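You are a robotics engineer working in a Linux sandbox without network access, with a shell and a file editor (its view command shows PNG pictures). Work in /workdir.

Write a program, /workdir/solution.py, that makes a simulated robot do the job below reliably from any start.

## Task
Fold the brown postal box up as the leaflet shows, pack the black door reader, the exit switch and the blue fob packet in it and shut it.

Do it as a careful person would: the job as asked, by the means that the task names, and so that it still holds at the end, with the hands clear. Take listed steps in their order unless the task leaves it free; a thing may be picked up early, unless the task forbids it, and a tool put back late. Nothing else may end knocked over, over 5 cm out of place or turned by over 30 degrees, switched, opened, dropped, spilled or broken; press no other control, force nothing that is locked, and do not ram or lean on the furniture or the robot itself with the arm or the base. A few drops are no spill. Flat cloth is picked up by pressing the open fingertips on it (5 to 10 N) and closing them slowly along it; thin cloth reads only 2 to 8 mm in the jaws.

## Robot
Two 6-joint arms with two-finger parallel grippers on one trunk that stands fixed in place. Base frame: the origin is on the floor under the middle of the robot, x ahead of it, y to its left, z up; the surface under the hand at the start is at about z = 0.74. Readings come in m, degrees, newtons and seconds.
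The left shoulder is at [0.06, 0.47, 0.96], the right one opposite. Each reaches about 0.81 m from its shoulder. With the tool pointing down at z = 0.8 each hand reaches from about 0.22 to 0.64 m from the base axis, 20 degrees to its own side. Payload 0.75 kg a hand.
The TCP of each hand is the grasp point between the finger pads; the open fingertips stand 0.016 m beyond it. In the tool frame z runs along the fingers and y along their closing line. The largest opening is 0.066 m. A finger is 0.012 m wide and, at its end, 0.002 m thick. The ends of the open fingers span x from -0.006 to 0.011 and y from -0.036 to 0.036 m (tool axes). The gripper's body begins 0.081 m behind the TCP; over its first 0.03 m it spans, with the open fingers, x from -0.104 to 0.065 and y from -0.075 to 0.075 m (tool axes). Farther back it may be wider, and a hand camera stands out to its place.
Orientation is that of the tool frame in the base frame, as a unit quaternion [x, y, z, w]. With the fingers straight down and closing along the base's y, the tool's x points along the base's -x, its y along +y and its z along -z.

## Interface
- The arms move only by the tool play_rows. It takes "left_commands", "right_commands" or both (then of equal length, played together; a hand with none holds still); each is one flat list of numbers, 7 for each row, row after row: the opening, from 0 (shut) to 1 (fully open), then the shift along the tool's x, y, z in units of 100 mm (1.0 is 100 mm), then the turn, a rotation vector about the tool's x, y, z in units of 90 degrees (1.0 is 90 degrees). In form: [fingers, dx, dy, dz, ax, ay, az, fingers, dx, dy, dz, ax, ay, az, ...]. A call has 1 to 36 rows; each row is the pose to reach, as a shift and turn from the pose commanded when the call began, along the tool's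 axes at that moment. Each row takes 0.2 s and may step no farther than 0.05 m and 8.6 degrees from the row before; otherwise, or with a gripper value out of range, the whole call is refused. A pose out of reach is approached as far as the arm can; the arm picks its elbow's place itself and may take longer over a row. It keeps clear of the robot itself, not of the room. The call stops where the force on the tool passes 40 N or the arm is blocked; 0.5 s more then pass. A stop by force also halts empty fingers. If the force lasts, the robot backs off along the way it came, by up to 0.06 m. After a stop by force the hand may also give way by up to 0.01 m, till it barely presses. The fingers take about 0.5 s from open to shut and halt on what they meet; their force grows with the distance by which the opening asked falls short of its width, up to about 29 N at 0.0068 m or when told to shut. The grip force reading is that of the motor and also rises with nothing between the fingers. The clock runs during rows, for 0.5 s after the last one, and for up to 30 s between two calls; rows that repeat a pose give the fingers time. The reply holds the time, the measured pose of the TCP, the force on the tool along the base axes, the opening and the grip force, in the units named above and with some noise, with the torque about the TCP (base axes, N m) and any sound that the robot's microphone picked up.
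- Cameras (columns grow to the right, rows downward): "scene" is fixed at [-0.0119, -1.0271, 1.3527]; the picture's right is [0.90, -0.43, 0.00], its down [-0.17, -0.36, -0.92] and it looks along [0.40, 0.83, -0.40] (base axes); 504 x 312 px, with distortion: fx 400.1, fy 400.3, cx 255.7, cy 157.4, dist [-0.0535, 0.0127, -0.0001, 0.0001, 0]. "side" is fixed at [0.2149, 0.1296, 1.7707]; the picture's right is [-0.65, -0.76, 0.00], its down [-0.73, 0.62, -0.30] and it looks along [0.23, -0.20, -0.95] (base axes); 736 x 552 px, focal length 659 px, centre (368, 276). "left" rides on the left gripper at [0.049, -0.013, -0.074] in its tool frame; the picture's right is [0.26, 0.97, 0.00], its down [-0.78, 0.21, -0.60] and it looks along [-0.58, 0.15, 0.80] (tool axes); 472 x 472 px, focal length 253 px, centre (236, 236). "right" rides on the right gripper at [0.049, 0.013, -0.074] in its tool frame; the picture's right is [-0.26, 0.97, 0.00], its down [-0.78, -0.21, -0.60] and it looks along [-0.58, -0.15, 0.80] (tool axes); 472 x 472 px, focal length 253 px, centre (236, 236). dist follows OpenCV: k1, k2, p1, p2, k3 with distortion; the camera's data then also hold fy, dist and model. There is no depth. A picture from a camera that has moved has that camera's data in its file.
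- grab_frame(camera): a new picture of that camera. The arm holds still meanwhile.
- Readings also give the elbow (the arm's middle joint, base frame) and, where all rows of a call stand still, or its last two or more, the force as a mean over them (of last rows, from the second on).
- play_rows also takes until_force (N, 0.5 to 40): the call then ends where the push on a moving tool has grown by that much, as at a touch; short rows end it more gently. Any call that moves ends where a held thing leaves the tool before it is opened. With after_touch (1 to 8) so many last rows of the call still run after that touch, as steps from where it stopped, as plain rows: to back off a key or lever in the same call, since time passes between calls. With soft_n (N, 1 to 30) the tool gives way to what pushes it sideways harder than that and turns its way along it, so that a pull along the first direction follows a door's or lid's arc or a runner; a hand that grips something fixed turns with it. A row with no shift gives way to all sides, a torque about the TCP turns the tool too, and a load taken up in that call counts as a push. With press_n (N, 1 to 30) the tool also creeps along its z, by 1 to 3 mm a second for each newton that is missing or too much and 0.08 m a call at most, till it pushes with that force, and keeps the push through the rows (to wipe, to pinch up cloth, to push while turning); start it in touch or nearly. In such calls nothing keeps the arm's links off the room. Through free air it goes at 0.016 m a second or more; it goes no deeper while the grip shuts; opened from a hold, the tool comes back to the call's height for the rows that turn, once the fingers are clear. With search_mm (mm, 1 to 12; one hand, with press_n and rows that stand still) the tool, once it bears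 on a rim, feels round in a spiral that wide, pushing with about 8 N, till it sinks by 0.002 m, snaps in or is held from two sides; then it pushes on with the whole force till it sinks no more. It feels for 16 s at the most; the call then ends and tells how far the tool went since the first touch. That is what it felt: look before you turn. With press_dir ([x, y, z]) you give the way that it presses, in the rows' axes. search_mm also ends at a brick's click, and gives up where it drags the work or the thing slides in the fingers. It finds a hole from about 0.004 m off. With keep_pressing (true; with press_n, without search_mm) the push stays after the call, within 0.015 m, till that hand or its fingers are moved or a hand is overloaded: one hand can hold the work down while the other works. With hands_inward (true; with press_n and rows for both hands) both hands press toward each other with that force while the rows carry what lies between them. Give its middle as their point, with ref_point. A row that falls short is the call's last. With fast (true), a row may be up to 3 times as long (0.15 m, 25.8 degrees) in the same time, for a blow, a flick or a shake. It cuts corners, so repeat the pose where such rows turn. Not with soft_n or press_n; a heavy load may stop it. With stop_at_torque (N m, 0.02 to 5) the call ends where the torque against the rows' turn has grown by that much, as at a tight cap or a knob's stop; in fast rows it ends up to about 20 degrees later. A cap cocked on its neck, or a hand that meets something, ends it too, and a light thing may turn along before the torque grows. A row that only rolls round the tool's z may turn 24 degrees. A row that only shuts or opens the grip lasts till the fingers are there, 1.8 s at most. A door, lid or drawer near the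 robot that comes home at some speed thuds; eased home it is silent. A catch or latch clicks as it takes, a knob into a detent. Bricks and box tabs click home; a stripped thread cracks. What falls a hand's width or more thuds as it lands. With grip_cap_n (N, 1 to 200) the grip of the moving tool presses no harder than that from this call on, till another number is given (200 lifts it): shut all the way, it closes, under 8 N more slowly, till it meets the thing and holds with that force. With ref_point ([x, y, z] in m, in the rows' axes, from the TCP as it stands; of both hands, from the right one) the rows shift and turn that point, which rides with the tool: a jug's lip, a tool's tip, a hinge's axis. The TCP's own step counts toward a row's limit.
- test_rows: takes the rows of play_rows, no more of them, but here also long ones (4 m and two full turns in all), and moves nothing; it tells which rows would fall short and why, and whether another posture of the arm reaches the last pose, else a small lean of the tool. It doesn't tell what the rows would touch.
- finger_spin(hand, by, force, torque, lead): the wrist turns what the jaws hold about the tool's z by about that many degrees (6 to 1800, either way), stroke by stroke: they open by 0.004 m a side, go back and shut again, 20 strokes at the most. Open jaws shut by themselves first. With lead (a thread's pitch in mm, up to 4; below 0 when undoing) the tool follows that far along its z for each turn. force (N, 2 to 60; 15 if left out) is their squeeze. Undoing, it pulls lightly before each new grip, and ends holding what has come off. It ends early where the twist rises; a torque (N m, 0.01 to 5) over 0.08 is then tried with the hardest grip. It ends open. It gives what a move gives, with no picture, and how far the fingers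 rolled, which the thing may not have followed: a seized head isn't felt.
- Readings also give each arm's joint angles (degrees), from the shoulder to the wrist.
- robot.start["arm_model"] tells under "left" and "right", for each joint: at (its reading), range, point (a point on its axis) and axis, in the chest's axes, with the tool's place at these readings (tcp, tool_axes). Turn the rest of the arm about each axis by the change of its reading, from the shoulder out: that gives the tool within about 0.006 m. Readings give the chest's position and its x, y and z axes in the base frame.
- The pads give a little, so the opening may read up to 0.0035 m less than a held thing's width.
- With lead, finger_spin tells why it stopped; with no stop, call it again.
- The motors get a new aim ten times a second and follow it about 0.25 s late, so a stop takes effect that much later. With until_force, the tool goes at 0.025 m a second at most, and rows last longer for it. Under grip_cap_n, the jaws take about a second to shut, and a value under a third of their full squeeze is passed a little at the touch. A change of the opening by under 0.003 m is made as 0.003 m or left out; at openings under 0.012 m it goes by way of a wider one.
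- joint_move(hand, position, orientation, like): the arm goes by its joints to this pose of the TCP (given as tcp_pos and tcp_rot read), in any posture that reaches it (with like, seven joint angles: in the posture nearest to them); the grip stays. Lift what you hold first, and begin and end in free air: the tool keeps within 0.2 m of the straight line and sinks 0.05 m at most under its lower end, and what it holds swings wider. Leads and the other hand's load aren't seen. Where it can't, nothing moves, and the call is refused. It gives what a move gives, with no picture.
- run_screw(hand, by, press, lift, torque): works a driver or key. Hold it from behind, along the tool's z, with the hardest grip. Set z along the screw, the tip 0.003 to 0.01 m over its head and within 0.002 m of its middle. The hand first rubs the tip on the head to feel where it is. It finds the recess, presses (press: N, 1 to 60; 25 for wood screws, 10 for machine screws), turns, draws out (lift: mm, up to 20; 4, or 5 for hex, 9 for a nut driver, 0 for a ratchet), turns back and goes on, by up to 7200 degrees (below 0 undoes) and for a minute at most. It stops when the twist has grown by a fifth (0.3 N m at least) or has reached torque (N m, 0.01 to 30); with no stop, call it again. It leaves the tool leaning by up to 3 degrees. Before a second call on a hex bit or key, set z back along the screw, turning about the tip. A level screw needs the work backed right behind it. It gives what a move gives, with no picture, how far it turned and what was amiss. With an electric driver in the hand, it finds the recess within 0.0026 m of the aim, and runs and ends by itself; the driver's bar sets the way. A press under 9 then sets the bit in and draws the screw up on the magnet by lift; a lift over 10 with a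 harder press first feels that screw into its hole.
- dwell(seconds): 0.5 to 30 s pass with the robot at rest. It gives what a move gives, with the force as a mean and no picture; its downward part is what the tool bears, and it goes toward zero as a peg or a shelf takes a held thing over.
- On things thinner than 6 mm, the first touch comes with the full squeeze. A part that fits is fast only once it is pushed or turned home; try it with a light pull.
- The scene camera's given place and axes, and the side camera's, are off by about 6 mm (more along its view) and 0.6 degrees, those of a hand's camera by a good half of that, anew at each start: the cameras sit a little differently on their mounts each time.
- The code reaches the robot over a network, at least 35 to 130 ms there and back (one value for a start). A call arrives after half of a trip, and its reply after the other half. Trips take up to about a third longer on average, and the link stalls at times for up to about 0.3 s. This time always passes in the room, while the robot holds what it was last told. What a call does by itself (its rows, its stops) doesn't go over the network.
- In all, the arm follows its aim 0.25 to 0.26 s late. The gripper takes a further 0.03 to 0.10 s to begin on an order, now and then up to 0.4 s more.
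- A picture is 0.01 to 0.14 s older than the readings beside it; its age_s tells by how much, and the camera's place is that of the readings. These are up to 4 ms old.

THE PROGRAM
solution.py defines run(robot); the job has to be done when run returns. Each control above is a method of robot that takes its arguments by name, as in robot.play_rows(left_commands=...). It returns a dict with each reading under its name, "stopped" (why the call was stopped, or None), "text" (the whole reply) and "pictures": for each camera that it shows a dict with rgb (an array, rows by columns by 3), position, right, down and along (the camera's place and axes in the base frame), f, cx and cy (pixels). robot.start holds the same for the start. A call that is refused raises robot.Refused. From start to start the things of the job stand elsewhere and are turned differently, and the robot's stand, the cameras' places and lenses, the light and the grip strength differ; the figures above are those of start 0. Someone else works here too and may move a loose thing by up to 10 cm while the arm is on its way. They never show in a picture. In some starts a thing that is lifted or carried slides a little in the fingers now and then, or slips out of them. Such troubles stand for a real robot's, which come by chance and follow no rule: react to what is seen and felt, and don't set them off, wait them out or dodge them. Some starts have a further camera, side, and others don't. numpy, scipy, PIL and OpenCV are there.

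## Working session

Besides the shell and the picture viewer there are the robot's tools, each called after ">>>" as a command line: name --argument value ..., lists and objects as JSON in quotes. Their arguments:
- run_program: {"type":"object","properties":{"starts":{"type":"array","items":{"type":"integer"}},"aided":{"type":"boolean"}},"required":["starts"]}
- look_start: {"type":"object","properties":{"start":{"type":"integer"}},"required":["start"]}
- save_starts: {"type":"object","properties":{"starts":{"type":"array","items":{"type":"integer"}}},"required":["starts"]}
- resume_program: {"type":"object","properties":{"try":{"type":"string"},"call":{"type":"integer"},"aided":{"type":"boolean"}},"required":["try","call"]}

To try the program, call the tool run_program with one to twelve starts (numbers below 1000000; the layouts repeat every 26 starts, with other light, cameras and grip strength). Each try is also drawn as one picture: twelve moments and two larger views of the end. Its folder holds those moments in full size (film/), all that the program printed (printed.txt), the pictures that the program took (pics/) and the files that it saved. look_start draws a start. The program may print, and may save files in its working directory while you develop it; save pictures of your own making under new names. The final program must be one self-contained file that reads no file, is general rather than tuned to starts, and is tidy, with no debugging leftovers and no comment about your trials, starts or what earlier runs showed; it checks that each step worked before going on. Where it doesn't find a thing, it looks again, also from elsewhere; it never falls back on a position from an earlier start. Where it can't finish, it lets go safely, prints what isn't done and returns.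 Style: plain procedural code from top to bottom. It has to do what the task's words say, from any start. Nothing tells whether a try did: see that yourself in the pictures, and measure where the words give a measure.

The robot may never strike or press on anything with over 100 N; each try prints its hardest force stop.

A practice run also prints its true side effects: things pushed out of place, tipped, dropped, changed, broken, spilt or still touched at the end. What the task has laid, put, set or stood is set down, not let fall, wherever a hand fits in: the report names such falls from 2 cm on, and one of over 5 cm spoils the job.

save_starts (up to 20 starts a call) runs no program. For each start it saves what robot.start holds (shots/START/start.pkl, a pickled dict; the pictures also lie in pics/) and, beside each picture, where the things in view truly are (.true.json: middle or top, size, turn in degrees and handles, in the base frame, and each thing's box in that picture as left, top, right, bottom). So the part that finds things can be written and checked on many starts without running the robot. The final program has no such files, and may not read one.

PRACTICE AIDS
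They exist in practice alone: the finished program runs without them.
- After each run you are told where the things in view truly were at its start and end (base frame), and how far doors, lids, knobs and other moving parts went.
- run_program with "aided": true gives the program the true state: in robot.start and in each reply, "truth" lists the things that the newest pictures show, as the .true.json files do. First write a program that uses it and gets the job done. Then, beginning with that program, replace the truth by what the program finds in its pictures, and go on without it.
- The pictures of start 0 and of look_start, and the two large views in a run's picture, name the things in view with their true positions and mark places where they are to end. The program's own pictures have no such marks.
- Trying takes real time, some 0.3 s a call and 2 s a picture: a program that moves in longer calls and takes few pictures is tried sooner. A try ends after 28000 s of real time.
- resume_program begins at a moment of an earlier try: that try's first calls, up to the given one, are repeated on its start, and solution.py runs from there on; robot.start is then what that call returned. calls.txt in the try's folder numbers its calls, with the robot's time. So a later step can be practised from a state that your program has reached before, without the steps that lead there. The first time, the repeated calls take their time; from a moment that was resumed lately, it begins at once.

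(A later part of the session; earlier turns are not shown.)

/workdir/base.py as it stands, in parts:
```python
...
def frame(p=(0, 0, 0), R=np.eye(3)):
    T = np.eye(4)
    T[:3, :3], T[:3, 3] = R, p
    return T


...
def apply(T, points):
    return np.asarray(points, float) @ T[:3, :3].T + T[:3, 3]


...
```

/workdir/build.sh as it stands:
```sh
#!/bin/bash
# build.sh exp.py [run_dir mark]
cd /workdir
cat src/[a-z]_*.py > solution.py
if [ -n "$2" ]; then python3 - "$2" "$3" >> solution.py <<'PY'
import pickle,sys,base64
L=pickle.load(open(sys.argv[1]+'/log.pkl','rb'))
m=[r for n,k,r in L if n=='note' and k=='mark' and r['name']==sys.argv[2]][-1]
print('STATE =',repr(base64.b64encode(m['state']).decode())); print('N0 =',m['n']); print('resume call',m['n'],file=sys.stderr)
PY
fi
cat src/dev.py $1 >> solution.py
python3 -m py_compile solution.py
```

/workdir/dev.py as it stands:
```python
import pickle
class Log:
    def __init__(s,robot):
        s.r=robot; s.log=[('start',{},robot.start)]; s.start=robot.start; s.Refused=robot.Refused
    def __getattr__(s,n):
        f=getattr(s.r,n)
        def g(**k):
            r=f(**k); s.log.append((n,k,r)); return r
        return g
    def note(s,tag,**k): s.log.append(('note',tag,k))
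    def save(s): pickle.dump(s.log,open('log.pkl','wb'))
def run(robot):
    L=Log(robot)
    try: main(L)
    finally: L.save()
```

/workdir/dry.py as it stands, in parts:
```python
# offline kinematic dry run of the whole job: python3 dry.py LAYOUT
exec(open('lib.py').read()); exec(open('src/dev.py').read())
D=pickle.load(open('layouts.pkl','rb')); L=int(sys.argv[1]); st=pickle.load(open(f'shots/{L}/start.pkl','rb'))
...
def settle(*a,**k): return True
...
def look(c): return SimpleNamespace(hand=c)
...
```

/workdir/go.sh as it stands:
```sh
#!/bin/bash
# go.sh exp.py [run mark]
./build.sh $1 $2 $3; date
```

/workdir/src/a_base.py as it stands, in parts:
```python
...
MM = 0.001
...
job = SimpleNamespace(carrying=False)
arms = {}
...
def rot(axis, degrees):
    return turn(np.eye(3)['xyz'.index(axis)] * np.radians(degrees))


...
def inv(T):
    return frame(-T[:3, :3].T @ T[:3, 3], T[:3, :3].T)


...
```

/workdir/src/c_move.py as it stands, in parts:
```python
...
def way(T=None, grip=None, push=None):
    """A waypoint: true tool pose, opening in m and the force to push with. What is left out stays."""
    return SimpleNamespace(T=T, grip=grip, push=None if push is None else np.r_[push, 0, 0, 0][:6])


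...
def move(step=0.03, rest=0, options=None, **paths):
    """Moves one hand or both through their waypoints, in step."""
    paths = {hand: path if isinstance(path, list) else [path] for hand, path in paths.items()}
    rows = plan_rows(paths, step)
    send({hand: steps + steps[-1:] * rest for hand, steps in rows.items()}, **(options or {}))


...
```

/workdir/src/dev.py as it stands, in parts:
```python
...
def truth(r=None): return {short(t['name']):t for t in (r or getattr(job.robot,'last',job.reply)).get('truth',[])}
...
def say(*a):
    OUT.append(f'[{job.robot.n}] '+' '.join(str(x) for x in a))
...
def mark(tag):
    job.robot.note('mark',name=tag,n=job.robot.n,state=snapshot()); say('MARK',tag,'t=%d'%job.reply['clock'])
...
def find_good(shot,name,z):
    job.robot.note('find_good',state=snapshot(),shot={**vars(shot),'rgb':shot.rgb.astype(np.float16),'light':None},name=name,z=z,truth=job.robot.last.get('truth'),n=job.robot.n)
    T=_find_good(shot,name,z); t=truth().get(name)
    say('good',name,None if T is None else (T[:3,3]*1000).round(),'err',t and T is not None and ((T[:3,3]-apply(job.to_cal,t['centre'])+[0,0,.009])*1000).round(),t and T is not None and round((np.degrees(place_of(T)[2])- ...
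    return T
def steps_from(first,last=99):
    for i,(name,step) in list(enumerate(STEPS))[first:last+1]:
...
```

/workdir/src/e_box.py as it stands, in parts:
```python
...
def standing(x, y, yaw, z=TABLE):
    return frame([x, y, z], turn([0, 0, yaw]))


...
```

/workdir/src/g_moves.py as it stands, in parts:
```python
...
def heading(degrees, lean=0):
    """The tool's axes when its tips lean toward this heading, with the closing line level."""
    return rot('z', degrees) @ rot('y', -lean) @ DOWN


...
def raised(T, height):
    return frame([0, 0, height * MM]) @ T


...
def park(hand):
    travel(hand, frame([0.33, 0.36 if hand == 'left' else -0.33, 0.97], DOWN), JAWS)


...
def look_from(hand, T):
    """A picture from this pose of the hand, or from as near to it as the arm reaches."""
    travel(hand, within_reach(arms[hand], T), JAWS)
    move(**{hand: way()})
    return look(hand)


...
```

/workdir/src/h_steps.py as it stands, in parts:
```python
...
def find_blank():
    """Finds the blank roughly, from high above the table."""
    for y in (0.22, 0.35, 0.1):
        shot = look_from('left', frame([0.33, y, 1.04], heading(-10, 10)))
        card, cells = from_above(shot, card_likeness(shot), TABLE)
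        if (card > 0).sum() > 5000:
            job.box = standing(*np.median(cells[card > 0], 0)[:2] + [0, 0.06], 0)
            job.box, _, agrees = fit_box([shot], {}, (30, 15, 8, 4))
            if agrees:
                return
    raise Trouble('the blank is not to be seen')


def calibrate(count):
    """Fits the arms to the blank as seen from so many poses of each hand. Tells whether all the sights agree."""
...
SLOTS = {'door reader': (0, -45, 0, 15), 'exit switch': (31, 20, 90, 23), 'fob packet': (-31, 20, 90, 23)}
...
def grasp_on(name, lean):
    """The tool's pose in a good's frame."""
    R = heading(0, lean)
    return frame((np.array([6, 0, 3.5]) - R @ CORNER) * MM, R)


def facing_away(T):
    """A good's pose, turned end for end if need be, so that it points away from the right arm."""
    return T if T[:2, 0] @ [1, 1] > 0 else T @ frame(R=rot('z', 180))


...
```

```bash
cd /workdir && python3 - <<'E'
s=open('src/h_steps.py').read()
s=s.replace("frame([0.33, y, 1.04], heading(-10, 10))","frame([0.36, y, 1.05], heading(-10, -4))").replace("for y in (0.22, 0.35, 0.1):","for y in (0.18, 0.33, 0.08):")
open('src/h_steps.py','w').write(s)
s=open('src/dev.py').read()
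s=s.replace("'q %.2f %d'%job.quality)\n    return T","'q %.2f %d'%job.quality)\n    if HELP and t: T=standing(*apply(job.to_cal,t['centre'])[:2],np.radians(t['yaw']),t['foot_top_z'][0])\n    return T")
open('src/dev.py','w').write(s)
E
cat > x2.py <<'E'
def where(name):
    t=truth().get(name); a=arms['right']
    return t and ((apply(inv(a.pose)@job.to_cal,t['centre'])*1000).round(),t['yaw'],t['tilt'],t['foot_top_z'][0]),a.width,job.reply['right_grasp_force']
def main(robot):
    park('right'); find_blank(); calibrate(3); mark('cal')
    for k,name in enumerate(SLOTS):
        lean=SLOTS[name][3]; found=None
        for y in (-0.3,-0.42,-0.18,-0.54):
            found=find_good(look_from('right',frame([0.41,y,0.755],heading(90,3))@frame([0,0,-0.25])),name,0.746)
            if found is not None: break
        if found is None: continue
        for d in (0.11,0.035):
            grasp=facing_away(found)@grasp_on(name,lean)
            if d>0.1: shot=look_from('right',grasp@frame([0,0,-d]))
            else: move(right=way(grasp@frame([0,0,-d]))); settle('right',within=2*MM,tries=2); shot=look('right')
            found=find_good(shot,name,0.746)
            if found is None: break
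        if found is None: continue
        grasp=facing_away(found)@grasp_on(name,lean)
        move(right=way(grasp),step=0.006,rest=1); say('down',where(name),arms['right'].force)
        move(right=way(grip=0),rest=5,options=dict(grip_cap_n=12)); say('grip',where(name))
        job.carrying=True
        move(right=way(raised(arms['right'].aim,25)),step=0.01); say('lift',where(name))
        move(right=way(raised(arms['right'].aim,120))); say('high',where(name))
        goal=job.box@frame(np.array([(k-1)*75,-215,3])*MM,rot('z',90)); T=goal@grasp_on(name,lean)
        move(right=way(raised(T,150))); say('over',where(name))
        move(right=way(raised(T,30))); say('low',where(name)); look('right')
        job.carrying=False
        move(right=[way(T),way(push=-3*Z),way()],step=0.005)
        move(right=[way(grip=0.054),way(push=[0,0,0]),way()],options=dict(grip_cap_n=200))
        move(right=way(T@frame([0,0,-0.03])))
        find_good(look_from('right',T@frame([0,0,-0.11])),name,0.743)
E
./go.sh x2.py
```

```text
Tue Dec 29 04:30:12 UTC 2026
```

>>> run_program --starts '[101,102,103,105,109,112,116,118]' --aided true

```text
start 101: the program ran to its end; ended at 11 s after 10 calls; force stops 0; side effects: none; picture: runs/058_start101/film.png
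truly, at the start (base frame, m): brown postal box middle [0.45, 0.05, 0.741], turned -180.0 degrees; black door reader middle [0.523, -0.376, 0.757], turned -78.0 degrees; brown postal box inside top [0.45, 0.048, 0.743], turned -180.0 degrees; exit switch middle [0.44, -0.394, 0.757], turned -78.0 degrees; blue fob packet middle [0.359, -0.411, 0.756], turned -78.0 degrees; order board middle [0.435, -0.395, 0.744], turned -78.0 degrees; brown postal box right side middle [0.334, 0.05, 0.741], turned to 0.0 degrees (shut 90.0, open 0.0); brown postal box right back ear middle [0.335, -0.056, 0.741], turned to 0.0 degrees (shut 90.0, open 0.0); brown postal box lid flap middle [0.45, -0.253, 0.741], turned to 0.0 degrees (shut 90.0, open 0.0); brown postal box right front ear middle [0.334, 0.157, 0.741], turned to -0.0 degrees (shut 90.0, open 0.0); brown postal box back wall middle [0.45, -0.056, 0.741], turned to -0.0 degrees (shut 90.0, open 0.0); brown postal box right lid wing middle [0.345, -0.16, 0.741], turned to 0.0 degrees (shut 90.0, open 0.0); brown postal box lid middle [0.45, -0.157, 0.741], turned to 0.0 degrees (shut 90.0, open 0.0); brown postal box front wall middle [0.45, 0.155, 0.741], turned to -0.0 degrees (shut 90.0, open 0.0); brown postal box wall top middle [0.45, 0.183, 0.741], turned to -0.0 degrees (shut 90.0, open 0.0); brown postal box left lid wing middle [0.555, -0.16, 0.741], turned to 0.0 degrees (shut 90.0, open 0.0)
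truly, at the end (base frame, m): brown postal box middle [0.45, 0.05, 0.741], turned -180.0 degrees; black door reader middle [0.523, -0.376, 0.757], turned -78.0 degrees; brown postal box inside top [0.45, 0.048, 0.743], turned -180.0 degrees; exit switch middle [0.44, -0.394, 0.757], turned -78.0 degrees; blue fob packet middle [0.359, -0.411, 0.756], turned -78.0 degrees; order board middle [0.435, -0.395, 0.744], turned -78.0 degrees; brown postal box lid flap middle [0.45, -0.253, 0.741], turned to 0.0 degrees (shut 90.0, open 0.0); brown postal box right lid wing middle [0.345, -0.16, 0.741], turned to 0.0 degrees (shut 90.0, open 0.0); brown postal box right side middle [0.334, 0.05, 0.741], turned to 0.0 degrees (shut 90.0, open 0.0); brown postal box lid middle [0.45, -0.157, 0.741], turned to 0.0 degrees (shut 90.0, open 0.0); brown postal box right front ear middle [0.334, 0.157, 0.741], turned to -0.0 degrees (shut 90.0, open 0.0); brown postal box front wall middle [0.45, 0.155, 0.741], turned to -0.0 degrees (shut 90.0, open 0.0); brown postal box right back ear middle [0.335, -0.056, 0.741], turned to 0.0 degrees (shut 90.0, open 0.0); brown postal box wall top middle [0.45, 0.183, 0.741], turned to -0.0 degrees (shut 90.0, open 0.0); brown postal box back wall middle [0.45, -0.056, 0.741], turned to -0.0 degrees (shut 90.0, open 0.0); brown postal box inner wall middle [0.45, 0.21, 0.741], turned to 0.0 degrees (shut 90.0, open 0.0)
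truly, parts that move: brown postal box right side turns from 90 (shut) to 0 (open) degrees: 0 at the start, 0 to 0 on the way, 0 at the end; brown postal box right back ear turns from 90 (shut) to 0 (open) degrees: 0 at the start, 0 to 0 on the way, 0 at the end; brown postal box lid flap turns from 90 (shut) to 0 (open) degrees: 0 at the start, 0 to 0 on the way, 0 at the end; brown postal box right front ear turns from 90 (shut) to 0 (open) degrees: -0 at the start, -0 to -0 on the way, -0 at the end; brown postal box back wall turns from 90 (shut) to 0 (open) degrees: -0 at the start, -0 to -0 on the way, -0 at the end; brown postal box right lid wing turns from 90 (shut) to 0 (open) degrees: 0 at the start, 0 to 0 on the way, 0 at the end; brown postal box lid turns from 90 (shut) to 0 (open) degrees: 0 at the start, 0 to 0 on the way, 0 at the end; brown postal box front wall turns from 90 (shut) to 0 (open) degrees: -0 at the start, -0 to -0 on the way, -0 at the end
EXC

start 102: the program ran to its end; ended at 130 s after 90 calls; force stops 0; side effects: none; picture: runs/058_start102/film.png
truly, at the start (base frame, m): brown postal box middle [0.35, 0.05, 0.741], turned -180.0 degrees; black door reader middle [0.426, -0.418, 0.757], turned -88.0 degrees; brown postal box inside top [0.35, 0.048, 0.743], turned -180.0 degrees; exit switch middle [0.341, -0.422, 0.757], turned -88.0 degrees; blue fob packet middle [0.258, -0.425, 0.756], turned -88.0 degrees; brown postal box right side middle [0.234, 0.05, 0.741], turned to 0.0 degrees (shut 90.0, open 0.0); brown postal box right back ear middle [0.235, -0.056, 0.741], turned to 0.0 degrees (shut 90.0, open 0.0); brown postal box back wall middle [0.35, -0.056, 0.741], turned to -0.0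 degrees (shut 90.0, open 0.0); order board middle [0.336, -0.422, 0.744], turned -88.0 degrees; brown postal box right front ear middle [0.234, 0.157, 0.741], turned to -0.0 degrees (shut 90.0, open 0.0); brown postal box front wall middle [0.35, 0.155, 0.741], turned to -0.0 degrees (shut 90.0, open 0.0); brown postal box right lid wing middle [0.245, -0.16, 0.741], turned to 0.0 degrees (shut 90.0, open 0.0); brown postal box lid middle [0.35, -0.157, 0.741], turned to 0.0 degrees (shut 90.0, open 0.0); brown postal box left side middle [0.466, 0.05, 0.741], turned to 0.0 degrees (shut 90.0, open 0.0); brown postal box left back ear middle [0.465, -0.056, 0.741], turned to 0.0 degrees (shut 90.0, open 0.0); brown postal box wall top middle [0.35, 0.183, 0.741], turned to -0.0 degrees (shut 90.0, open 0.0)
truly, at the end (base frame, m): brown postal box middle [0.351, 0.05, 0.742], turned -180.0 degrees; black door reader middle [0.276, -0.165, 0.752], turned -90.0 degrees; brown postal box inside top [0.351, 0.048, 0.743], turned -180.0 degrees; exit switch middle [0.348, -0.169, 0.752], turned -89.0 degrees; blue fob packet middle [0.423, -0.165, 0.751], turned -90.0 degrees; brown postal box left lid wing middle [0.457, -0.159, 0.742], turned to 0.0 degrees (shut 90.0, open 0.0); brown postal box lid flap middle [0.352, -0.252, 0.742], turned to 0.0 degrees (shut 90.0, open 0.0); brown postal box lid middle [0.352, -0.156, 0.741], turned to 0.0 degrees (shut 90.0, open 0.0); brown postal box left back ear middle [0.467, -0.055, 0.742], turned to 0.0 degrees (shut 90.0, open 0.0); brown postal box back wall middle [0.351, -0.056, 0.742], turned to -0.0 degrees (shut 90.0, open 0.0); brown postal box right lid wing middle [0.246, -0.16, 0.742], turned to 0.0 degrees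 (shut 90.0, open 0.0); order board middle [0.336, -0.422, 0.744], turned -88.0 degrees; brown postal box right back ear middle [0.236, -0.056, 0.742], turned to 0.0 degrees (shut 90.0, open 0.0); brown postal box inner wall middle [0.351, 0.21, 0.742], turned to -0.0 degrees (shut 90.0, open 0.0); brown postal box left side middle [0.467, 0.05, 0.742], turned to 0.0 degrees (shut 90.0, open 0.0); brown postal box wall top middle [0.351, 0.183, 0.741], turned to 0.0 degrees (shut 90.0, open 0.0)
truly, parts that move: brown postal box right side turns from 90 (shut) to 0 (open) degrees: 0 at the start, 0 to 0 on the way, 0 at the end; brown postal box right back ear turns from 90 (shut) to 0 (open) degrees: 0 at the start, 0 to 0 on the way, 0 at the end; brown postal box back wall turns from 90 (shut) to 0 (open) degrees: -0 at the start, -0 to -0 on the way, -0 at the end; brown postal box right front ear turns from 90 (shut) to 0 (open) degrees: -0 at the start, -0 to -0 on the way, 0 at the end; brown postal box front wall turns from 90 (shut) to 0 (open) degrees: -0 at the start, -0 to -0 on the way, 0 at the end; brown postal box right lid wing turns from 90 (shut) to 0 (open) degrees: 0 at the start, 0 to 0 on the way, 0 at the end; brown postal box lid turns from 90 (shut) to 0 (open) degrees: 0 at the start, 0 to 0 on the way, 0 at the end; brown postal box left side turns from 90 (shut) to 0 (open) degrees: 0 at the start, 0 to 0 on the way, 0 at the end

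start 103: the program ran to its end; ended at 131 s after 87 calls; force stops 0; side effects: none; picture: runs/058_start103/film.png
truly, at the start (base frame, m): brown postal box middle [0.4, 0.1, 0.741], turned -180.0 degrees; black door reader middle [0.508, -0.394, 0.757], turned -99.0 degrees; brown postal box inside top [0.4, 0.098, 0.743], turned -180.0 degrees; exit switch middle [0.424, -0.381, 0.757], turned -99.0 degrees; blue fob packet middle [0.342, -0.368, 0.756], turned -99.0 degrees; order board middle [0.419, -0.38, 0.744], turned -99.0 degrees; brown postal box right back ear middle [0.285, -0.006, 0.741], turned to 0.0 degrees (shut 90.0, open 0.0); brown postal box right side middle [0.284, 0.1, 0.741], turned to 0.0 degrees (shut 90.0, open 0.0); brown postal box lid flap middle [0.4, -0.203, 0.741], turned to 0.0 degrees (shut 90.0, open 0.0); brown postal box back wall middle [0.4, -0.006, 0.741], turned to -0.0 degrees (shut 90.0, open 0.0); brown postal box right lid wing middle [0.295, -0.11, 0.741], turned to 0.0 degrees (shut 90.0, open 0.0); brown postal box lid middle [0.4, -0.107, 0.741], turned to 0.0 degrees (shut 90.0, open 0.0); brown postal box right front ear middle [0.284, 0.207, 0.741], turned to -0.0 degrees (shut 90.0, open 0.0); brown postal box front wall middle [0.4, 0.205, 0.741], turned to -0.0 degrees (shut 90.0, open 0.0); brown postal box left lid wing middle [0.505, -0.11, 0.741], turned to 0.0 degrees (shut 90.0, open 0.0); brown postal box left back ear middle [0.515, -0.006, 0.741], turned to 0.0 degrees (shut 90.0, open 0.0)
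truly, at the end (base frame, m): brown postal box middle [0.4, 0.1, 0.742], turned -180.0 degrees; black door reader middle [0.325, -0.119, 0.752], turned -90.0 degrees; brown postal box inside top [0.4, 0.098, 0.743], turned -180.0 degrees; exit switch middle [0.399, -0.116, 0.752], turned -90.0 degrees; blue fob packet middle [0.476, -0.12, 0.751], turned -90.0 degrees; brown postal box left lid wing middle [0.506, -0.109, 0.741], turned to 0.0 degrees (shut 90.0, open 0.0); brown postal box lid flap middle [0.4, -0.202, 0.742], turned to 0.0 degrees (shut 90.0, open 0.0); brown postal box lid middle [0.4, -0.106, 0.741], turned to 0.0 degrees (shut 90.0, open 0.0); brown postal box left back ear middle [0.516, -0.005, 0.742], turned to 0.0 degrees (shut 90.0, open 0.0); brown postal box back wall middle [0.4, -0.006, 0.742], turned to -0.0 degrees (shut 90.0, open 0.0); brown postal box right lid wing middle [0.295, -0.11, 0.742], turned to 0.0 degrees (shut 90.0, open 0.0); order board middle [0.419, -0.38, 0.744], turned -99.0 degrees; brown postal box inner wall middle [0.4, 0.26, 0.742], turned to 0.0 degrees (shut 90.0, open 0.0); box leaflet middle [0.7, 0.0, 0.873], turned -90.0 degrees; brown postal box right back ear middle [0.285, -0.006, 0.742], turned to 0.0 degrees (shut 90.0, open 0.0); brown postal box wall top middle [0.4, 0.233, 0.742], turned to 0.0 degrees (shut 90.0, open 0.0)
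truly, parts that move: brown postal box right back ear turns from 90 (shut) to 0 (open) degrees: 0 at the start, 0 to 0 on the way, 0 at the end; brown postal box right side turns from 90 (shut) to 0 (open) degrees: 0 at the start, 0 to 0 on the way, 0 at the end; brown postal box lid flap turns from 90 (shut) to 0 (open) degrees: 0 at the start, 0 to 0 on the way, 0 at the end; brown postal box back wall turns from 90 (shut) to 0 (open) degrees: -0 at the start, -0 to -0 on the way, -0 at the end; brown postal box right lid wing turns from 90 (shut) to 0 (open) degrees: 0 at the start, 0 to 0 on the way, 0 at the end; brown postal box lid turns from 90 (shut) to 0 (open) degrees: 0 at the start, 0 to 0 on the way, 0 at the end; brown postal box right front ear turns from 90 (shut) to 0 (open) degrees: -0 at the start, -0 to -0 on the way, 0 at the end; brown postal box front wall turns from 90 (shut) to 0 (open) degrees: -0 at the start, -0 to -0 on the way, 0 at the end

start 105: the program ran to its end; ended at 143 s after 88 calls; force stops 0; side effects: none; picture: runs/058_start105/film.png
truly, at the start (base frame, m): brown postal box middle [0.35, 0.15, 0.741], turned -180.0 degrees; black door reader middle [0.336, -0.398, 0.757], turned 177.0 degrees; brown postal box inside top [0.35, 0.148, 0.743], turned -180.0 degrees; exit switch middle [0.34, -0.313, 0.757], turned 177.0 degrees; blue fob packet middle [0.344, -0.23, 0.756], turned 177.0 degrees; order board middle [0.34, -0.308, 0.744], turned 177.0 degrees; brown postal box lid flap middle [0.35, -0.153, 0.741], turned to 0.0 degrees (shut 90.0, open 0.0); brown postal box right back ear middle [0.235, 0.044, 0.741], turned to 0.0 degrees (shut 90.0, open 0.0); brown postal box back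 wall middle [0.35, 0.044, 0.741], turned to -0.0 degrees (shut 90.0, open 0.0); brown postal box right lid wing middle [0.245, -0.06, 0.741], turned to 0.0 degrees (shut 90.0, open 0.0); brown postal box lid middle [0.35, -0.057, 0.741], turned to 0.0 degrees (shut 90.0, open 0.0); brown postal box right side middle [0.234, 0.15, 0.741], turned to 0.0 degrees (shut 90.0, open 0.0); brown postal box left lid wing middle [0.455, -0.06, 0.741], turned to 0.0 degrees (shut 90.0, open 0.0); brown postal box left back ear middle [0.465, 0.044, 0.741], turned to 0.0 degrees (shut 90.0, open 0.0); brown postal box left side middle [0.466, 0.15, 0.741], turned to 0.0 degrees (shut 90.0, open 0.0); brown postal box right front ear middle [0.234, 0.257, 0.741], turned to -0.0 degrees (shut 90.0, open 0.0)
truly, at the end (base frame, m): brown postal box middle [0.35, 0.15, 0.742], turned 180.0 degrees; black door reader middle [0.275, -0.071, 0.752], turned -89.0 degrees; brown postal box inside top [0.35, 0.148, 0.743], turned 180.0 degrees; exit switch middle [0.35, -0.073, 0.752], turned -90.0 degrees; blue fob packet middle [0.426, -0.07, 0.751], turned -90.0 degrees; brown postal box left lid wing middle [0.455, -0.06, 0.742], turned to 0.0 degrees (shut 90.0, open 0.0); brown postal box lid middle [0.35, -0.057, 0.741], turned to 0.0 degrees (shut 90.0, open 0.0); brown postal box lid flap middle [0.35, -0.153, 0.742], turned to 0.0 degrees (shut 90.0, open 0.0); brown postal box left back ear middle [0.465, 0.044, 0.742], turned to 0.0 degrees (shut 90.0, open 0.0); brown postal box back wall middle [0.35, 0.044, 0.742], turned to -0.0 degrees (shut 90.0, open 0.0); brown postal box right lid wing middle [0.244, -0.06, 0.742], turned to 0.0 degrees (shut 90.0, open 0.0);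 brown postal box inner wall middle [0.35, 0.31, 0.741], turned to 0.0 degrees (shut 90.0, open 0.0); brown postal box wall top middle [0.35, 0.283, 0.742], turned to 0.0 degrees (shut 90.0, open 0.0); order board middle [0.34, -0.308, 0.744], turned 177.0 degrees; brown postal box front wall middle [0.35, 0.255, 0.742], turned to 0.0 degrees (shut 90.0, open 0.0); brown postal box right back ear middle [0.234, 0.044, 0.742], turned to 0.0 degrees (shut 90.0, open 0.0)
truly, parts that move: brown postal box lid flap turns from 90 (shut) to 0 (open) degrees: 0 at the start, 0 to 0 on the way, 0 at the end; brown postal box right back ear turns from 90 (shut) to 0 (open) degrees: 0 at the start, 0 to 0 on the way, 0 at the end; brown postal box back wall turns from 90 (shut) to 0 (open) degrees: -0 at the start, -0 to -0 on the way, -0 at the end; brown postal box right lid wing turns from 90 (shut) to 0 (open) degrees: 0 at the start, 0 to 0 on the way, 0 at the end; brown postal box lid turns from 90 (shut) to 0 (open) degrees: 0 at the start, 0 to 0 on the way, 0 at the end; brown postal box right side turns from 90 (shut) to 0 (open) degrees: 0 at the start, 0 to 0 on the way, 0 at the end; brown postal box left lid wing turns from 90 (shut) to 0 (open) degrees: 0 at the start, 0 to 0 on the way, 0 at the end; brown postal box left back ear turns from 90 (shut) to 0 (open) degrees: 0 at the start, 0 to 0 on the way, 0 at the end

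start 109: the program ran to its end; ended at 135 s after 89 calls; force stops 0; side effects: none; picture: runs/058_start109/film.png
truly, at the start (base frame, m): brown postal box middle [0.35, 0.15, 0.741], turned -180.0 degrees; black door reader middle [0.241, -0.305, 0.757], turned 81.0 degrees; brown postal box inside top [0.35, 0.148, 0.743], turned -180.0 degrees; exit switch middle [0.325, -0.318, 0.757], turned 81.0 degrees; blue fob packet middle [0.407, -0.33, 0.756], turned 81.0 degrees; brown postal box back wall middle [0.35, 0.044, 0.741], turned to -0.0 degrees (shut 90.0, open 0.0); order board middle [0.33, -0.318, 0.744], turned 81.0 degrees; brown postal box lid flap middle [0.35, -0.153, 0.741], turned to 0.0 degrees (shut 90.0, open 0.0); brown postal box left back ear middle [0.465, 0.044, 0.741], turned to 0.0 degrees (shut 90.0, open 0.0); brown postal box right back ear middle [0.235, 0.044, 0.741], turned to 0.0 degrees (shut 90.0, open 0.0); brown postal box lid middle [0.35, -0.057, 0.741], turned to 0.0 degrees (shut 90.0, open 0.0); brown postal box left side middle [0.466, 0.15, 0.741], turned to 0.0 degrees (shut 90.0, open 0.0); brown postal box right side middle [0.234, 0.15, 0.741], turned to 0.0 degrees (shut 90.0, open 0.0); brown postal box left lid wing middle [0.455, -0.06, 0.741], turned to 0.0 degrees (shut 90.0, open 0.0); brown postal box right lid wing middle [0.245, -0.06, 0.741], turned to 0.0 degrees (shut 90.0, open 0.0); brown postal box front wall middle [0.35, 0.255, 0.741], turned to -0.0 degrees (shut 90.0, open 0.0)
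truly, at the end (base frame, m): brown postal box middle [0.35, 0.15, 0.742], turned 180.0 degrees; black door reader middle [0.275, -0.065, 0.752], turned 90.0 degrees; brown postal box inside top [0.35, 0.148, 0.743], turned 180.0 degrees; exit switch middle [0.346, -0.066, 0.752], turned 90.0 degrees; blue fob packet middle [0.421, -0.067, 0.751], turned 91.0 degrees; brown postal box left lid wing middle [0.455, -0.06, 0.742], turned to 0.0 degrees (shut 90.0, open 0.0); brown postal box lid flap middle [0.35, -0.152, 0.742], turned to 0.1 degrees (shut 90.0, open 0.0); brown postal box lid middle [0.35, -0.056, 0.741], turned to 0.0 degrees (shut 90.0, open 0.0); brown postal box left back ear middle [0.465, 0.045, 0.742], turned to 0.0 degrees (shut 90.0, open 0.0); brown postal box back wall middle [0.35, 0.044, 0.742], turned to -0.0 degrees (shut 90.0, open 0.0); brown postal box right lid wing middle [0.244, -0.06, 0.742], turned to 0.1 degrees (shut 90.0, open 0.0); brown postal box inner wall middle [0.35, 0.31, 0.742], turned to 0.0 degrees (shut 90.0, open 0.0); brown postal box wall top middle [0.35, 0.283, 0.742], turned to 0.0 degrees (shut 90.0, open 0.0); brown postal box front wall middle [0.35, 0.256, 0.742], turned to 0.0 degrees (shut 90.0, open 0.0); order board middle [0.33, -0.318, 0.744], turned 81.0 degrees; brown postal box right back ear middle [0.234, 0.045, 0.742], turned to 0.0 degrees (shut 90.0, open 0.0)
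truly, parts that move: brown postal box back wall turns from 90 (shut) to 0 (open) degrees: -0 at the start, -0 to -0 on the way, -0 at the end; brown postal box lid flap turns from 90 (shut) to 0 (open) degrees: 0 at the start, 0 to 0.1 on the way, 0.1 at the end; brown postal box left back ear turns from 90 (shut) to 0 (open) degrees: 0 at the start, 0 to 0 on the way, 0 at the end; brown postal box right back ear turns from 90 (shut) to 0 (open) degrees: 0 at the start, 0 to 0 on the way, 0 at the end; brown postal box lid turns from 90 (shut) to 0 (open) degrees: 0 at the start, 0 to 0 on the way, 0 at the end; brown postal box left side turns from 90 (shut) to 0 (open) degrees: 0 at the start, 0 to 0 on the way, 0 at the end; brown postal box right side turns from 90 (shut) to 0 (open) degrees: 0 at the start, 0 to 0 on the way, 0 at the end; brown postal box left lid wing turns from 90 (shut) to 0 (open) degrees: 0 at the start, 0 to 0 on the way, 0 at the end

start 112: the program ran to its end; ended at 128 s after 88 calls; force stops 1, the hardest at 57 N; side effects: none; picture: runs/058_start112/film.png
truly, at the start (base frame, m): brown postal box middle [0.35, 0.05, 0.741], turned -180.0 degrees; black door reader middle [0.425, -0.371, 0.757], turned -84.0 degrees; brown postal box inside top [0.35, 0.048, 0.743], turned -180.0 degrees; exit switch middle [0.341, -0.38, 0.757], turned -84.0 degrees; blue fob packet middle [0.258, -0.389, 0.756], turned -84.0 degrees; brown postal box right back ear middle [0.235, -0.056, 0.741], turned to 0.0 degrees (shut 90.0, open 0.0); brown postal box back wall middle [0.35, -0.056, 0.741], turned to -0.0 degrees (shut 90.0, open 0.0); brown postal box right side middle [0.234, 0.05, 0.741], turned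 to 0.0 degrees (shut 90.0, open 0.0); brown postal box right lid wing middle [0.245, -0.16, 0.741], turned to 0.0 degrees (shut 90.0, open 0.0); brown postal box lid middle [0.35, -0.157, 0.741], turned to 0.0 degrees (shut 90.0, open 0.0); order board middle [0.336, -0.381, 0.744], turned -84.0 degrees; brown postal box lid flap middle [0.35, -0.253, 0.741], turned to 0.0 degrees (shut 90.0, open 0.0); brown postal box left back ear middle [0.465, -0.056, 0.741], turned to 0.0 degrees (shut 90.0, open 0.0); brown postal box left side middle [0.466, 0.05, 0.741], turned to 0.0 degrees (shut 90.0, open 0.0); brown postal box right front ear middle [0.234, 0.157, 0.741], turned to -0.0 degrees (shut 90.0, open 0.0); brown postal box front wall middle [0.35, 0.155, 0.741], turned to -0.0 degrees (shut 90.0, open 0.0)
truly, at the end (base frame, m): brown postal box middle [0.358, 0.052, 0.742], turned -178.0 degrees; black door reader middle [0.287, -0.17, 0.752], turned -88.0 degrees; brown postal box inside top [0.358, 0.05, 0.743], turned -178.0 degrees; exit switch middle [0.359, -0.169, 0.752], turned -89.0 degrees; blue fob packet middle [0.336, -0.382, 0.756], turned -83.0 degrees; brown postal box lid flap middle [0.366, -0.251, 0.742], turned to 0.0 degrees (shut 90.0, open 0.0); brown postal box left lid wing middle [0.468, -0.155, 0.742], turned to 0.1 degrees (shut 90.0, open 0.0); brown postal box lid middle [0.363, -0.155, 0.741], turned to 0.0 degrees (shut 90.0, open 0.0); brown postal box back wall middle [0.36, -0.054, 0.742], turned to -0.0 degrees (shut 90.0, open 0.0); brown postal box left back ear middle [0.476, -0.051, 0.742], turned to 0.0 degrees (shut 90.0, open 0.0); brown postal box right lid wing middle [0.258, -0.161, 0.742], turned to 0.0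 degrees (shut 90.0, open 0.0); order board middle [0.336, -0.381, 0.744], turned -84.0 degrees; brown postal box right back ear middle [0.245, -0.057, 0.742], turned to 0.0 degrees (shut 90.0, open 0.0); brown postal box inner wall middle [0.353, 0.212, 0.741], turned to 0.0 degrees (shut 90.0, open 0.0); brown postal box wall top middle [0.354, 0.185, 0.741], turned to 0.0 degrees (shut 90.0, open 0.0); brown postal box left side middle [0.473, 0.055, 0.742], turned to 0.0 degrees (shut 90.0, open 0.0)
truly, parts that move: brown postal box right back ear turns from 90 (shut) to 0 (open) degrees: 0 at the start, 0 to 0 on the way, 0 at the end; brown postal box back wall turns from 90 (shut) to 0 (open) degrees: -0 at the start, -0 to -0 on the way, -0 at the end; brown postal box right side turns from 90 (shut) to 0 (open) degrees: 0 at the start, 0 to 0 on the way, 0 at the end; brown postal box right lid wing turns from 90 (shut) to 0 (open) degrees: 0 at the start, 0 to 0 on the way, 0 at the end; brown postal box lid turns from 90 (shut) to 0 (open) degrees: 0 at the start, 0 to 0 on the way, 0 at the end; brown postal box lid flap turns from 90 (shut) to 0 (open) degrees: 0 at the start, 0 to 0 on the way, 0 at the end; brown postal box left back ear turns from 90 (shut) to 0 (open) degrees: 0 at the start, 0 to 0 on the way, 0 at the end; brown postal box left side turns from 90 (shut) to 0 (open) degrees: 0 at the start, 0 to 0 on the way, 0 at the end

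start 116: the program ran to its end; ended at 123 s after 82 calls; force stops 0; side effects: order fobs is still touched; picture: runs/058_start116/film.png
truly, at the start (base frame, m): brown postal box middle [0.5, 0.2, 0.741], turned -180.0 degrees; black door reader middle [0.564, -0.238, 0.757], turned -72.0 degrees; brown postal box inside top [0.5, 0.198, 0.743], turned -180.0 degrees; exit switch middle [0.483, -0.263, 0.757], turned -72.0 degrees; blue fob packet middle [0.403, -0.288, 0.756], turned -72.0 degrees; brown postal box right back ear middle [0.385, 0.094, 0.741], turned to 0.0 degrees (shut 90.0, open 0.0); brown postal box right side middle [0.384, 0.2, 0.741], turned to 0.0 degrees (shut 90.0, open 0.0); brown postal box right lid wing middle [0.395, -0.01, 0.741], turned to 0.0 degrees (shut 90.0, open 0.0); brown postal box back wall middle [0.5, 0.094, 0.741], turned to -0.0 degrees (shut 90.0, open 0.0); brown postal box right front ear middle [0.384, 0.307, 0.741], turned to -0.0 degrees (shut 90.0, open 0.0); brown postal box lid flap middle [0.5, -0.103, 0.741], turned to 0.0 degrees (shut 90.0, open 0.0); brown postal box lid middle [0.5, -0.007, 0.741], turned to 0.0 degrees (shut 90.0, open 0.0); order board middle [0.478, -0.265, 0.744], turned -72.0 degrees; brown postal box front wall middle [0.5, 0.305, 0.741], turned to -0.0 degrees (shut 90.0, open 0.0); brown postal box wall top middle [0.5, 0.333, 0.741], turned to -0.0 degrees (shut 90.0, open 0.0); brown postal box inner wall middle [0.5, 0.36, 0.741], turned to 0.0 degrees (shut 90.0, open 0.0)
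truly, at the end (base frame, m): brown postal box middle [0.5, 0.2, 0.742], turned -180.0 degrees; black door reader middle [0.424, -0.017, 0.752], turned -89.0 degrees; brown postal box inside top [0.5, 0.198, 0.743], turned -180.0 degrees; exit switch middle [0.5, -0.016, 0.752], turned -90.0 degrees; blue fob packet middle [0.402, -0.288, 0.9], turned -72.0 degrees; order board middle [0.478, -0.265, 0.744], turned -72.0 degrees; brown postal box right front ear middle [0.385, 0.307, 0.742], turned to 0.0 degrees (shut 90.0, open 0.0); brown postal box lid flap middle [0.5, -0.103, 0.742], turned to 0.0 degrees (shut 90.0, open 0.0); brown postal box inner wall middle [0.5, 0.36, 0.742], turned to 0.0 degrees (shut 90.0, open 0.0); brown postal box wall top middle [0.5, 0.333, 0.742], turned to 0.0 degrees (shut 90.0, open 0.0); brown postal box right side middle [0.384, 0.2, 0.742], turned to 0.0 degrees (shut 90.0, open 0.0); brown postal box front wall middle [0.5, 0.305, 0.742], turned to 0.0 degrees (shut 90.0, open 0.0); brown postal box right lid wing middle [0.395, -0.01, 0.742], turned to 0.0 degrees (shut 90.0, open 0.0); brown postal box lid middle [0.5, -0.007, 0.741], turned to 0.0 degrees (shut 90.0, open 0.0); brown postal box right back ear middle [0.385, 0.094, 0.742], turned to 0.0 degrees (shut 90.0, open 0.0); brown postal box left front ear middle [0.616, 0.307, 0.742], turned to 0.0 degrees (shut 90.0, open 0.0)
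truly, parts that move: brown postal box right back ear turns from 90 (shut) to 0 (open) degrees: 0 at the start, 0 to 0 on the way, 0 at the end; brown postal box right side turns from 90 (shut) to 0 (open) degrees: 0 at the start, 0 to 0 on the way, 0 at the end; brown postal box right lid wing turns from 90 (shut) to 0 (open) degrees: 0 at the start, 0 to 0 on the way, 0 at the end; brown postal box back wall turns from 90 (shut) to 0 (open) degrees: -0 at the start, -0 to -0 on the way, -0 at the end; brown postal box right front ear turns from 90 (shut) to 0 (open) degrees: -0 at the start, -0 to -0 on the way, 0 at the end; brown postal box lid flap turns from 90 (shut) to 0 (open) degrees: 0 at the start, 0 to 0 on the way, 0 at the end; brown postal box lid turns from 90 (shut) to 0 (open) degrees: 0 at the start, 0 to 0 on the way, 0 at the end; brown postal box front wall turns from 90 (shut) to 0 (open) degrees: -0 at the start, -0 to -0 on the way, 0 at the end
EXC

start 118: the program ran to its end; ended at 141 s after 89 calls; force stops 0; side effects: none; picture: runs/058_start118/film.png
truly, at the start (base frame, m): brown postal box middle [0.45, 0.1, 0.741], turned -180.0 degrees; black door reader middle [0.424, -0.474, 0.757], turned -173.0 degrees; brown postal box inside top [0.45, 0.098, 0.743], turned -180.0 degrees; exit switch middle [0.413, -0.389, 0.757], turned -173.0 degrees; blue fob packet middle [0.403, -0.307, 0.756], turned -173.0 degrees; brown postal box right back ear middle [0.335, -0.006, 0.741], turned to 0.0 degrees (shut 90.0, open 0.0); brown postal box right side middle [0.334, 0.1, 0.741], turned to 0.0 degrees (shut 90.0, open 0.0); brown postal box back wall middle [0.45, -0.006, 0.741], turned to -0.0 degrees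 (shut 90.0, open 0.0); brown postal box right lid wing middle [0.345, -0.11, 0.741], turned to 0.0 degrees (shut 90.0, open 0.0); order board middle [0.412, -0.384, 0.744], turned -173.0 degrees; brown postal box lid middle [0.45, -0.107, 0.741], turned to 0.0 degrees (shut 90.0, open 0.0); brown postal box right front ear middle [0.334, 0.207, 0.741], turned to -0.0 degrees (shut 90.0, open 0.0); brown postal box front wall middle [0.45, 0.205, 0.741], turned to -0.0 degrees (shut 90.0, open 0.0); brown postal box left back ear middle [0.565, -0.006, 0.741], turned to 0.0 degrees (shut 90.0, open 0.0); brown postal box lid flap middle [0.45, -0.203, 0.741], turned to 0.0 degrees (shut 90.0, open 0.0); brown postal box wall top middle [0.45, 0.233, 0.741], turned to -0.0 degrees (shut 90.0, open 0.0)
truly, at the end (base frame, m): brown postal box middle [0.449, 0.099, 0.742], turned 180.0 degrees; black door reader middle [0.377, -0.116, 0.752], turned -90.0 degrees; brown postal box inside top [0.449, 0.098, 0.743], turned 180.0 degrees; exit switch middle [0.449, -0.114, 0.752], turned -90.0 degrees; blue fob packet middle [0.523, -0.116, 0.751], turned -91.0 degrees; brown postal box left lid wing middle [0.554, -0.11, 0.741], turned to 0.0 degrees (shut 90.0, open 0.0); brown postal box lid middle [0.449, -0.107, 0.741], turned to 0.0 degrees (shut 90.0, open 0.0); brown postal box lid flap middle [0.449, -0.203, 0.742], turned to 0.0 degrees (shut 90.0, open 0.0); brown postal box left back ear middle [0.564, -0.006, 0.742], turned to 0.0 degrees (shut 90.0, open 0.0); brown postal box back wall middle [0.449, -0.007, 0.742], turned to -0.0 degrees (shut 90.0, open 0.0); brown postal box right lid wing middle [0.343, -0.11, 0.742], turned to 0.0 degrees (shut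 90.0, open 0.0); brown postal box right back ear middle [0.334, -0.006, 0.742], turned to 0.0 degrees (shut 90.0, open 0.0); brown postal box right front ear middle [0.334, 0.207, 0.742], turned to 0.0 degrees (shut 90.0, open 0.0); brown postal box inner wall middle [0.449, 0.259, 0.741], turned to 0.0 degrees (shut 90.0, open 0.0); brown postal box left side middle [0.565, 0.099, 0.742], turned to 0.0 degrees (shut 90.0, open 0.0); order board middle [0.412, -0.384, 0.744], turned -173.0 degrees
truly, parts that move: brown postal box right back ear turns from 90 (shut) to 0 (open) degrees: 0 at the start, 0 to 0 on the way, 0 at the end; brown postal box right side turns from 90 (shut) to 0 (open) degrees: 0 at the start, 0 to 0 on the way, 0 at the end; brown postal box back wall turns from 90 (shut) to 0 (open) degrees: -0 at the start, -0 to -0 on the way, -0 at the end; brown postal box right lid wing turns from 90 (shut) to 0 (open) degrees: 0 at the start, 0 to 0 on the way, 0 at the end; brown postal box lid turns from 90 (shut) to 0 (open) degrees: 0 at the start, 0 to 0 on the way, 0 at the end; brown postal box right front ear turns from 90 (shut) to 0 (open) degrees: -0 at the start, -0 to -0 on the way, 0 at the end; brown postal box front wall turns from 90 (shut) to 0 (open) degrees: -0 at the start, -0 to -0 on the way, 0 at the end; brown postal box left back ear turns from 90 (shut) to 0 (open) degrees: 0 at the start, 0 to 0 on the way, 0 at the end
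```

```bash
cd /workdir; for d in runs/058*; do echo == $d; grep -E "JUMP|STOP|heard|cal |Trace|Error|Troub" $d/out.txt | grep -v "JUMP.*\] \[.*\] .* [0-9]$" | cut -c1-200; done; cat runs/058_start101/out.txt | cut -c1-150
```

```text
== runs/058_start101
[10] Traceback (most recent call last):
    raise Trouble('the blank is not to be seen')
<run_path>.Trouble: the blank is not to be seen
== runs/058_start102
[24] cal 82/255/0.1 82/98/0.4 82/184/0.4 82/339/0.4 80/92/0.6 82/188/0.6 [342.6  45.9  -0.4] off [-7.4 -4.  -0.4]
[24] MARK cal t=43
== runs/058_start103
[24] cal 82/274/0.1 82/95/0.4 82/179/0.4 82/267/0.3 82/94/0.5 80/193/0.5 [404.7 100.1   0.2] off [4.6 0.2 0.2]
[24] MARK cal t=44
== runs/058_start105
[24] cal 81/236/0.1 82/94/0.6 82/161/0.7 82/325/0.6 81/95/0.6 82/192/0.6 [344.5 148.2   0.2] off [-5.6 -1.7  0.2]
[24] MARK cal t=44
== runs/058_start109
[24] cal 82/255/0.2 82/94/0.7 82/179/0.6 81/330/0.6 82/91/0.6 82/188/0.7 [345.3 148.2   0.9] off [-4.9 -1.8  0.9]
[24] MARK cal t=45
== runs/058_start112
[24] cal 82/289/0.2 82/93/0.6 82/176/0.6 82/297/0.5 79/91/0.6 82/188/0.7 [349.3  51.2  -0.6] off [-0.7  1.4 -0.6]
[24] MARK cal t=44
[76] STOP stopped in row 14 (right hand): the force on the tool passed its limit at 57 N (the readings are from after th
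== runs/058_start116
[24] cal 82/238/0.2 82/96/0.5 82/163/0.5 80/305/0.4 81/94/0.6 82/225/0.6 [496.4 202.8   0.8] off [-3.7  2.9  0.8]
[24] MARK cal t=43
[82] Traceback (most recent call last):
    raise Trouble(f'the {hand} hand cannot reach {arm.aim[:3, 3].round(3)}')
<run_path>.Trouble: the right hand cannot reach [ 0.5 -0.1  0.9]
== runs/058_start118
[24] cal 82/246/0.1 82/94/0.5 82/169/0.5 82/324/0.4 82/93/0.4 82/189/0.4 [445.3 101.7  -0.2] off [-4.8  1.8 -0.2]
[24] MARK cal t=44
[10] Traceback (most recent call last):
  File "solution.py", line 1328, in run
    main(L)
    ~~~~^^^
  File "solution.py", line 1337, in main
    park('right'); find_blank(); calibrate(3); mark('cal')
                   ~~~~~~~~~~^^
  File "solution.py", line 1001, in find_blank
    raise Trouble('the blank is not to be seen')
<run_path>.Trouble: the blank is not to be seen
```

```bash
cd /workdir; tail -n +3 runs/058_start112/out.txt | sed 's/array//' | cut -c1-130; for s in 102 103 105 109 116 118; do echo == $s; grep -E "grip|low" runs/058_start$s/out.txt | sed 's/array//;s/ \+/ /g' | paste - - | cut -c1-170; done
```

```text
[27] good door reader None err False False q 0.55 0
[30] good door reader [ 423. -369.  742.] err [ 2.  2. -6.] 0 q 0.70 59
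[32] good door reader [ 422. -369.  743.] err [ 2.  2. -5.] -1 q 0.58 42
[33] down ((([14., -0.,  9.]), -84.0, 0, 0.748), 0.066, 0.2) [1.7 0.5 1.8]
[34] grip ((([14.,  2.,  9.]), -83.0, 0, 0.748), 0.0437, 10.0)
[35] lift ((([15.,  3.,  9.]), -82.0, 0, 0.771), 0.0437, 11.2)
[36] JUMP door reader [ 421. -372.  781.] [ 421. -371.  900.] -82.0 0
[36] high ((([14.,  2.,  9.]), -82.0, 0, 0.89), 0.0437, 10.8)
[37] JUMP door reader [ 421. -371.  900.] [ 275. -170.  896.] -89.0 2
[37] over ((([15., -0., 10.]), -89.0, 2, 0.886), 0.0437, 10.5)
[38] JUMP door reader [ 275. -170.  896.] [ 275. -170.  781.] -89.0 1
[38] low ((([16., -0.,  9.]), -89.0, 1, 0.771), 0.0437, 10.7)
[40] JUMP door reader [ 275. -170.  780.] [ 275. -170.  752.] -89.0 0
[45] good door reader [ 271. -165.  738.] err [-1.  3. -5.] 0 q 0.60 50
[48] good exit switch None err False False q 0.55 0
[51] good exit switch [ 339. -374.  731.] err [  4.   5. -17.] -1 q 0.87 90
[53] good exit switch [ 340. -375.  737.] err [  4.   3. -11.] -1 q 0.89 90
[54] down ((([13.,  0.,  9.]), -84.0, 0, 0.748), 0.0655, 0.1) [-0.1 -0.7  1. ]
[55] grip ((([13.,  3.,  8.]), -82.0, 0, 0.748), 0.0437, 10.7)
[56] lift ((([13.,  3.,  8.]), -82.0, 0, 0.775), 0.0437, 10.3)
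[57] JUMP exit switch [ 339. -381.  784.] [ 338. -381.  901.] -82.0 1
[57] high ((([14.,  2.,  8.]), -82.0, 1, 0.891), 0.0437, 10.4)
[58] JUMP exit switch [ 338. -381.  901.] [ 348. -172.  899.] -89.0 1
[58] over ((([16.,  0.,  8.]), -89.0, 1, 0.889), 0.0437, 10.7)
[59] JUMP exit switch [ 348. -172.  899.] [ 349. -172.  779.] -89.0 1
[59] low ((([16.,  0.,  7.]), -89.0, 1, 0.769), 0.0437, 10.1)
[61] JUMP exit switch [ 349. -173.  778.] [ 350. -171.  752.] -89.0 0
[66] good exit switch [ 348. -163.  728.] err [  1.   7. -15.] -1 q 1.16 90
[69] good fob packet None err False False q 0.55 0
[72] good fob packet [ 256. -386.  743.] err [ 3.  1. -4.] -1 q 0.85 69
[73] JUMP fob packet [ 258. -389.  756.] [ 288. -386.  756.] -84.0 0
[74] JUMP fob packet [ 288. -386.  756.] [ 335. -383.  756.] -83.0 0
[75] good fob packet None err False False q 0.55 0
[76] STOP stopped in row 14 (right hand): the force on the tool passed its limit at 57 N (the readings are from after th
[76] down ((([ 15., -23.,  23.]), -83.0, 0, 0.748), 0.0631, 0.4) [3.1 0.4 4.1]
[77] grip ((([ 15., -21.,  23.]), -83.0, 0, 0.748), 0.0223, 0.4)
[78] lift ((([ 24., -23.,  46.]), -83.0, 0, 0.748), 0.0, 0.0)
[79] high ((([ 73., -25., 155.]), -83.0, 0, 0.748), 0.0, 0.0)
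[80] over ((([261.,  84.,  57.]), -83.0, 0, 0.748), 0.0, 0.1)
[81] low ((([216.,  85., -50.]), -83.0, 0, 0.748), 0.0, 0.0)
[88] good fob packet None err False False q 0.55 0
== 102
[35] grip ((([12., -2., 8.]), -88.0, 0, 0.748), 0.0435, 9.6)	[39] low ((([12., 0., 9.]), -90.0, 1, 0.769), 0.0435, 9.4)
[58] grip ((([11., -1., 8.]), -87.0, 0, 0.748), 0.0435, 9.7)	[62] low ((([10., 0., 9.]), -89.0, 1, 0.772), 0.0435, 9.7)
[79] grip ((([10., -2., 9.]), -88.0, 0, 0.748), 0.0439, 9.5)	[83] low ((([10., -0., 11.]), -90.0, 1, 0.768), 0.0439, 9.7)
== 103
[34] grip ((([14., -1., 9.]), -99.0, 0, 0.748), 0.0437, 9.7)	[38] low ((([14., 0., 7.]), -90.0, 1, 0.771), 0.0437, 9.6)
[55] grip ((([13., -1., 8.]), -99.0, 0, 0.748), 0.0437, 9.5)	[59] low ((([12., 1., 6.]), -90.0, 1, 0.773), 0.0437, 9.6)
[76] grip ((([15., -1., 8.]), -99.0, 0, 0.748), 0.0439, 9.8)	[80] low ((([13., 1., 9.]), -90.0, 1, 0.768), 0.0439, 9.8)
== 105
[34] grip ((([15., -2., 10.]), 177.0, 1, 0.748), 0.0435, 9.8)	[38] low ((([18., 1., 9.]), -89.0, 1, 0.769), 0.0435, 9.7)
[55] grip ((([15., -3., 8.]), 176.0, 0, 0.748), 0.0435, 9.7)	[59] low ((([17., 1., 8.]), -90.0, 1, 0.77), 0.0435, 9.7)
[77] grip ((([15., -3., 8.]), 177.0, 0, 0.748), 0.0438, 10.1)	[81] low ((([17., 1., 8.]), -90.0, 1, 0.77), 0.0438, 9.6)
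== 109
[34] grip ((([14., -0., 10.]), 79.0, 0, 0.748), 0.0436, 9.6)	[38] low ((([14., -0., 11.]), 90.0, 1, 0.768), 0.0436, 10.4)
[56] grip ((([13., -1., 7.]), 81.0, 0, 0.748), 0.0436, 10.7)	[60] low ((([12., -1., 8.]), 91.0, 0, 0.77), 0.0436, 11.1)
[78] grip ((([12., -1., 7.]), 81.0, 0, 0.748), 0.0438, 11.4)	[82] low ((([12., -1., 8.]), 92.0, 0, 0.77), 0.0438, 11.2)
== 116
[36] grip ((([13., 0., 8.]), -72.0, 0, 0.748), 0.0436, 10.8)	[40] low ((([14., 1., 8.]), -90.0, 1, 0.777), 0.0436, 10.0)
[58] grip ((([12., -0., 7.]), -72.0, 0, 0.748), 0.0436, 10.5)	[62] low ((([13., 0., 9.]), -90.0, 3, 0.767), 0.0434, 12.9)
[80] grip ((([13., 0., 6.]), -72.0, 0, 0.748), 0.0436, 12.1)	
== 118
[35] grip ((([15., 0., 9.]), -172.0, 0, 0.748), 0.0435, 11.5)	[39] low ((([11., -0., 8.]), -90.0, 1, 0.771), 0.0435, 11.8)
[56] grip ((([12., 1., 8.]), -172.0, 0, 0.748), 0.0437, 11.1)	[60] low ((([9., 0., 7.]), -90.0, 1, 0.772), 0.0437, 11.3)
[78] grip ((([14., -0., 9.]), -173.0, 0, 0.748), 0.0437, 10.6)	[82] low ((([14., 1., 8.]), -90.0, 0, 0.77), 0.0437, 10.1)
```

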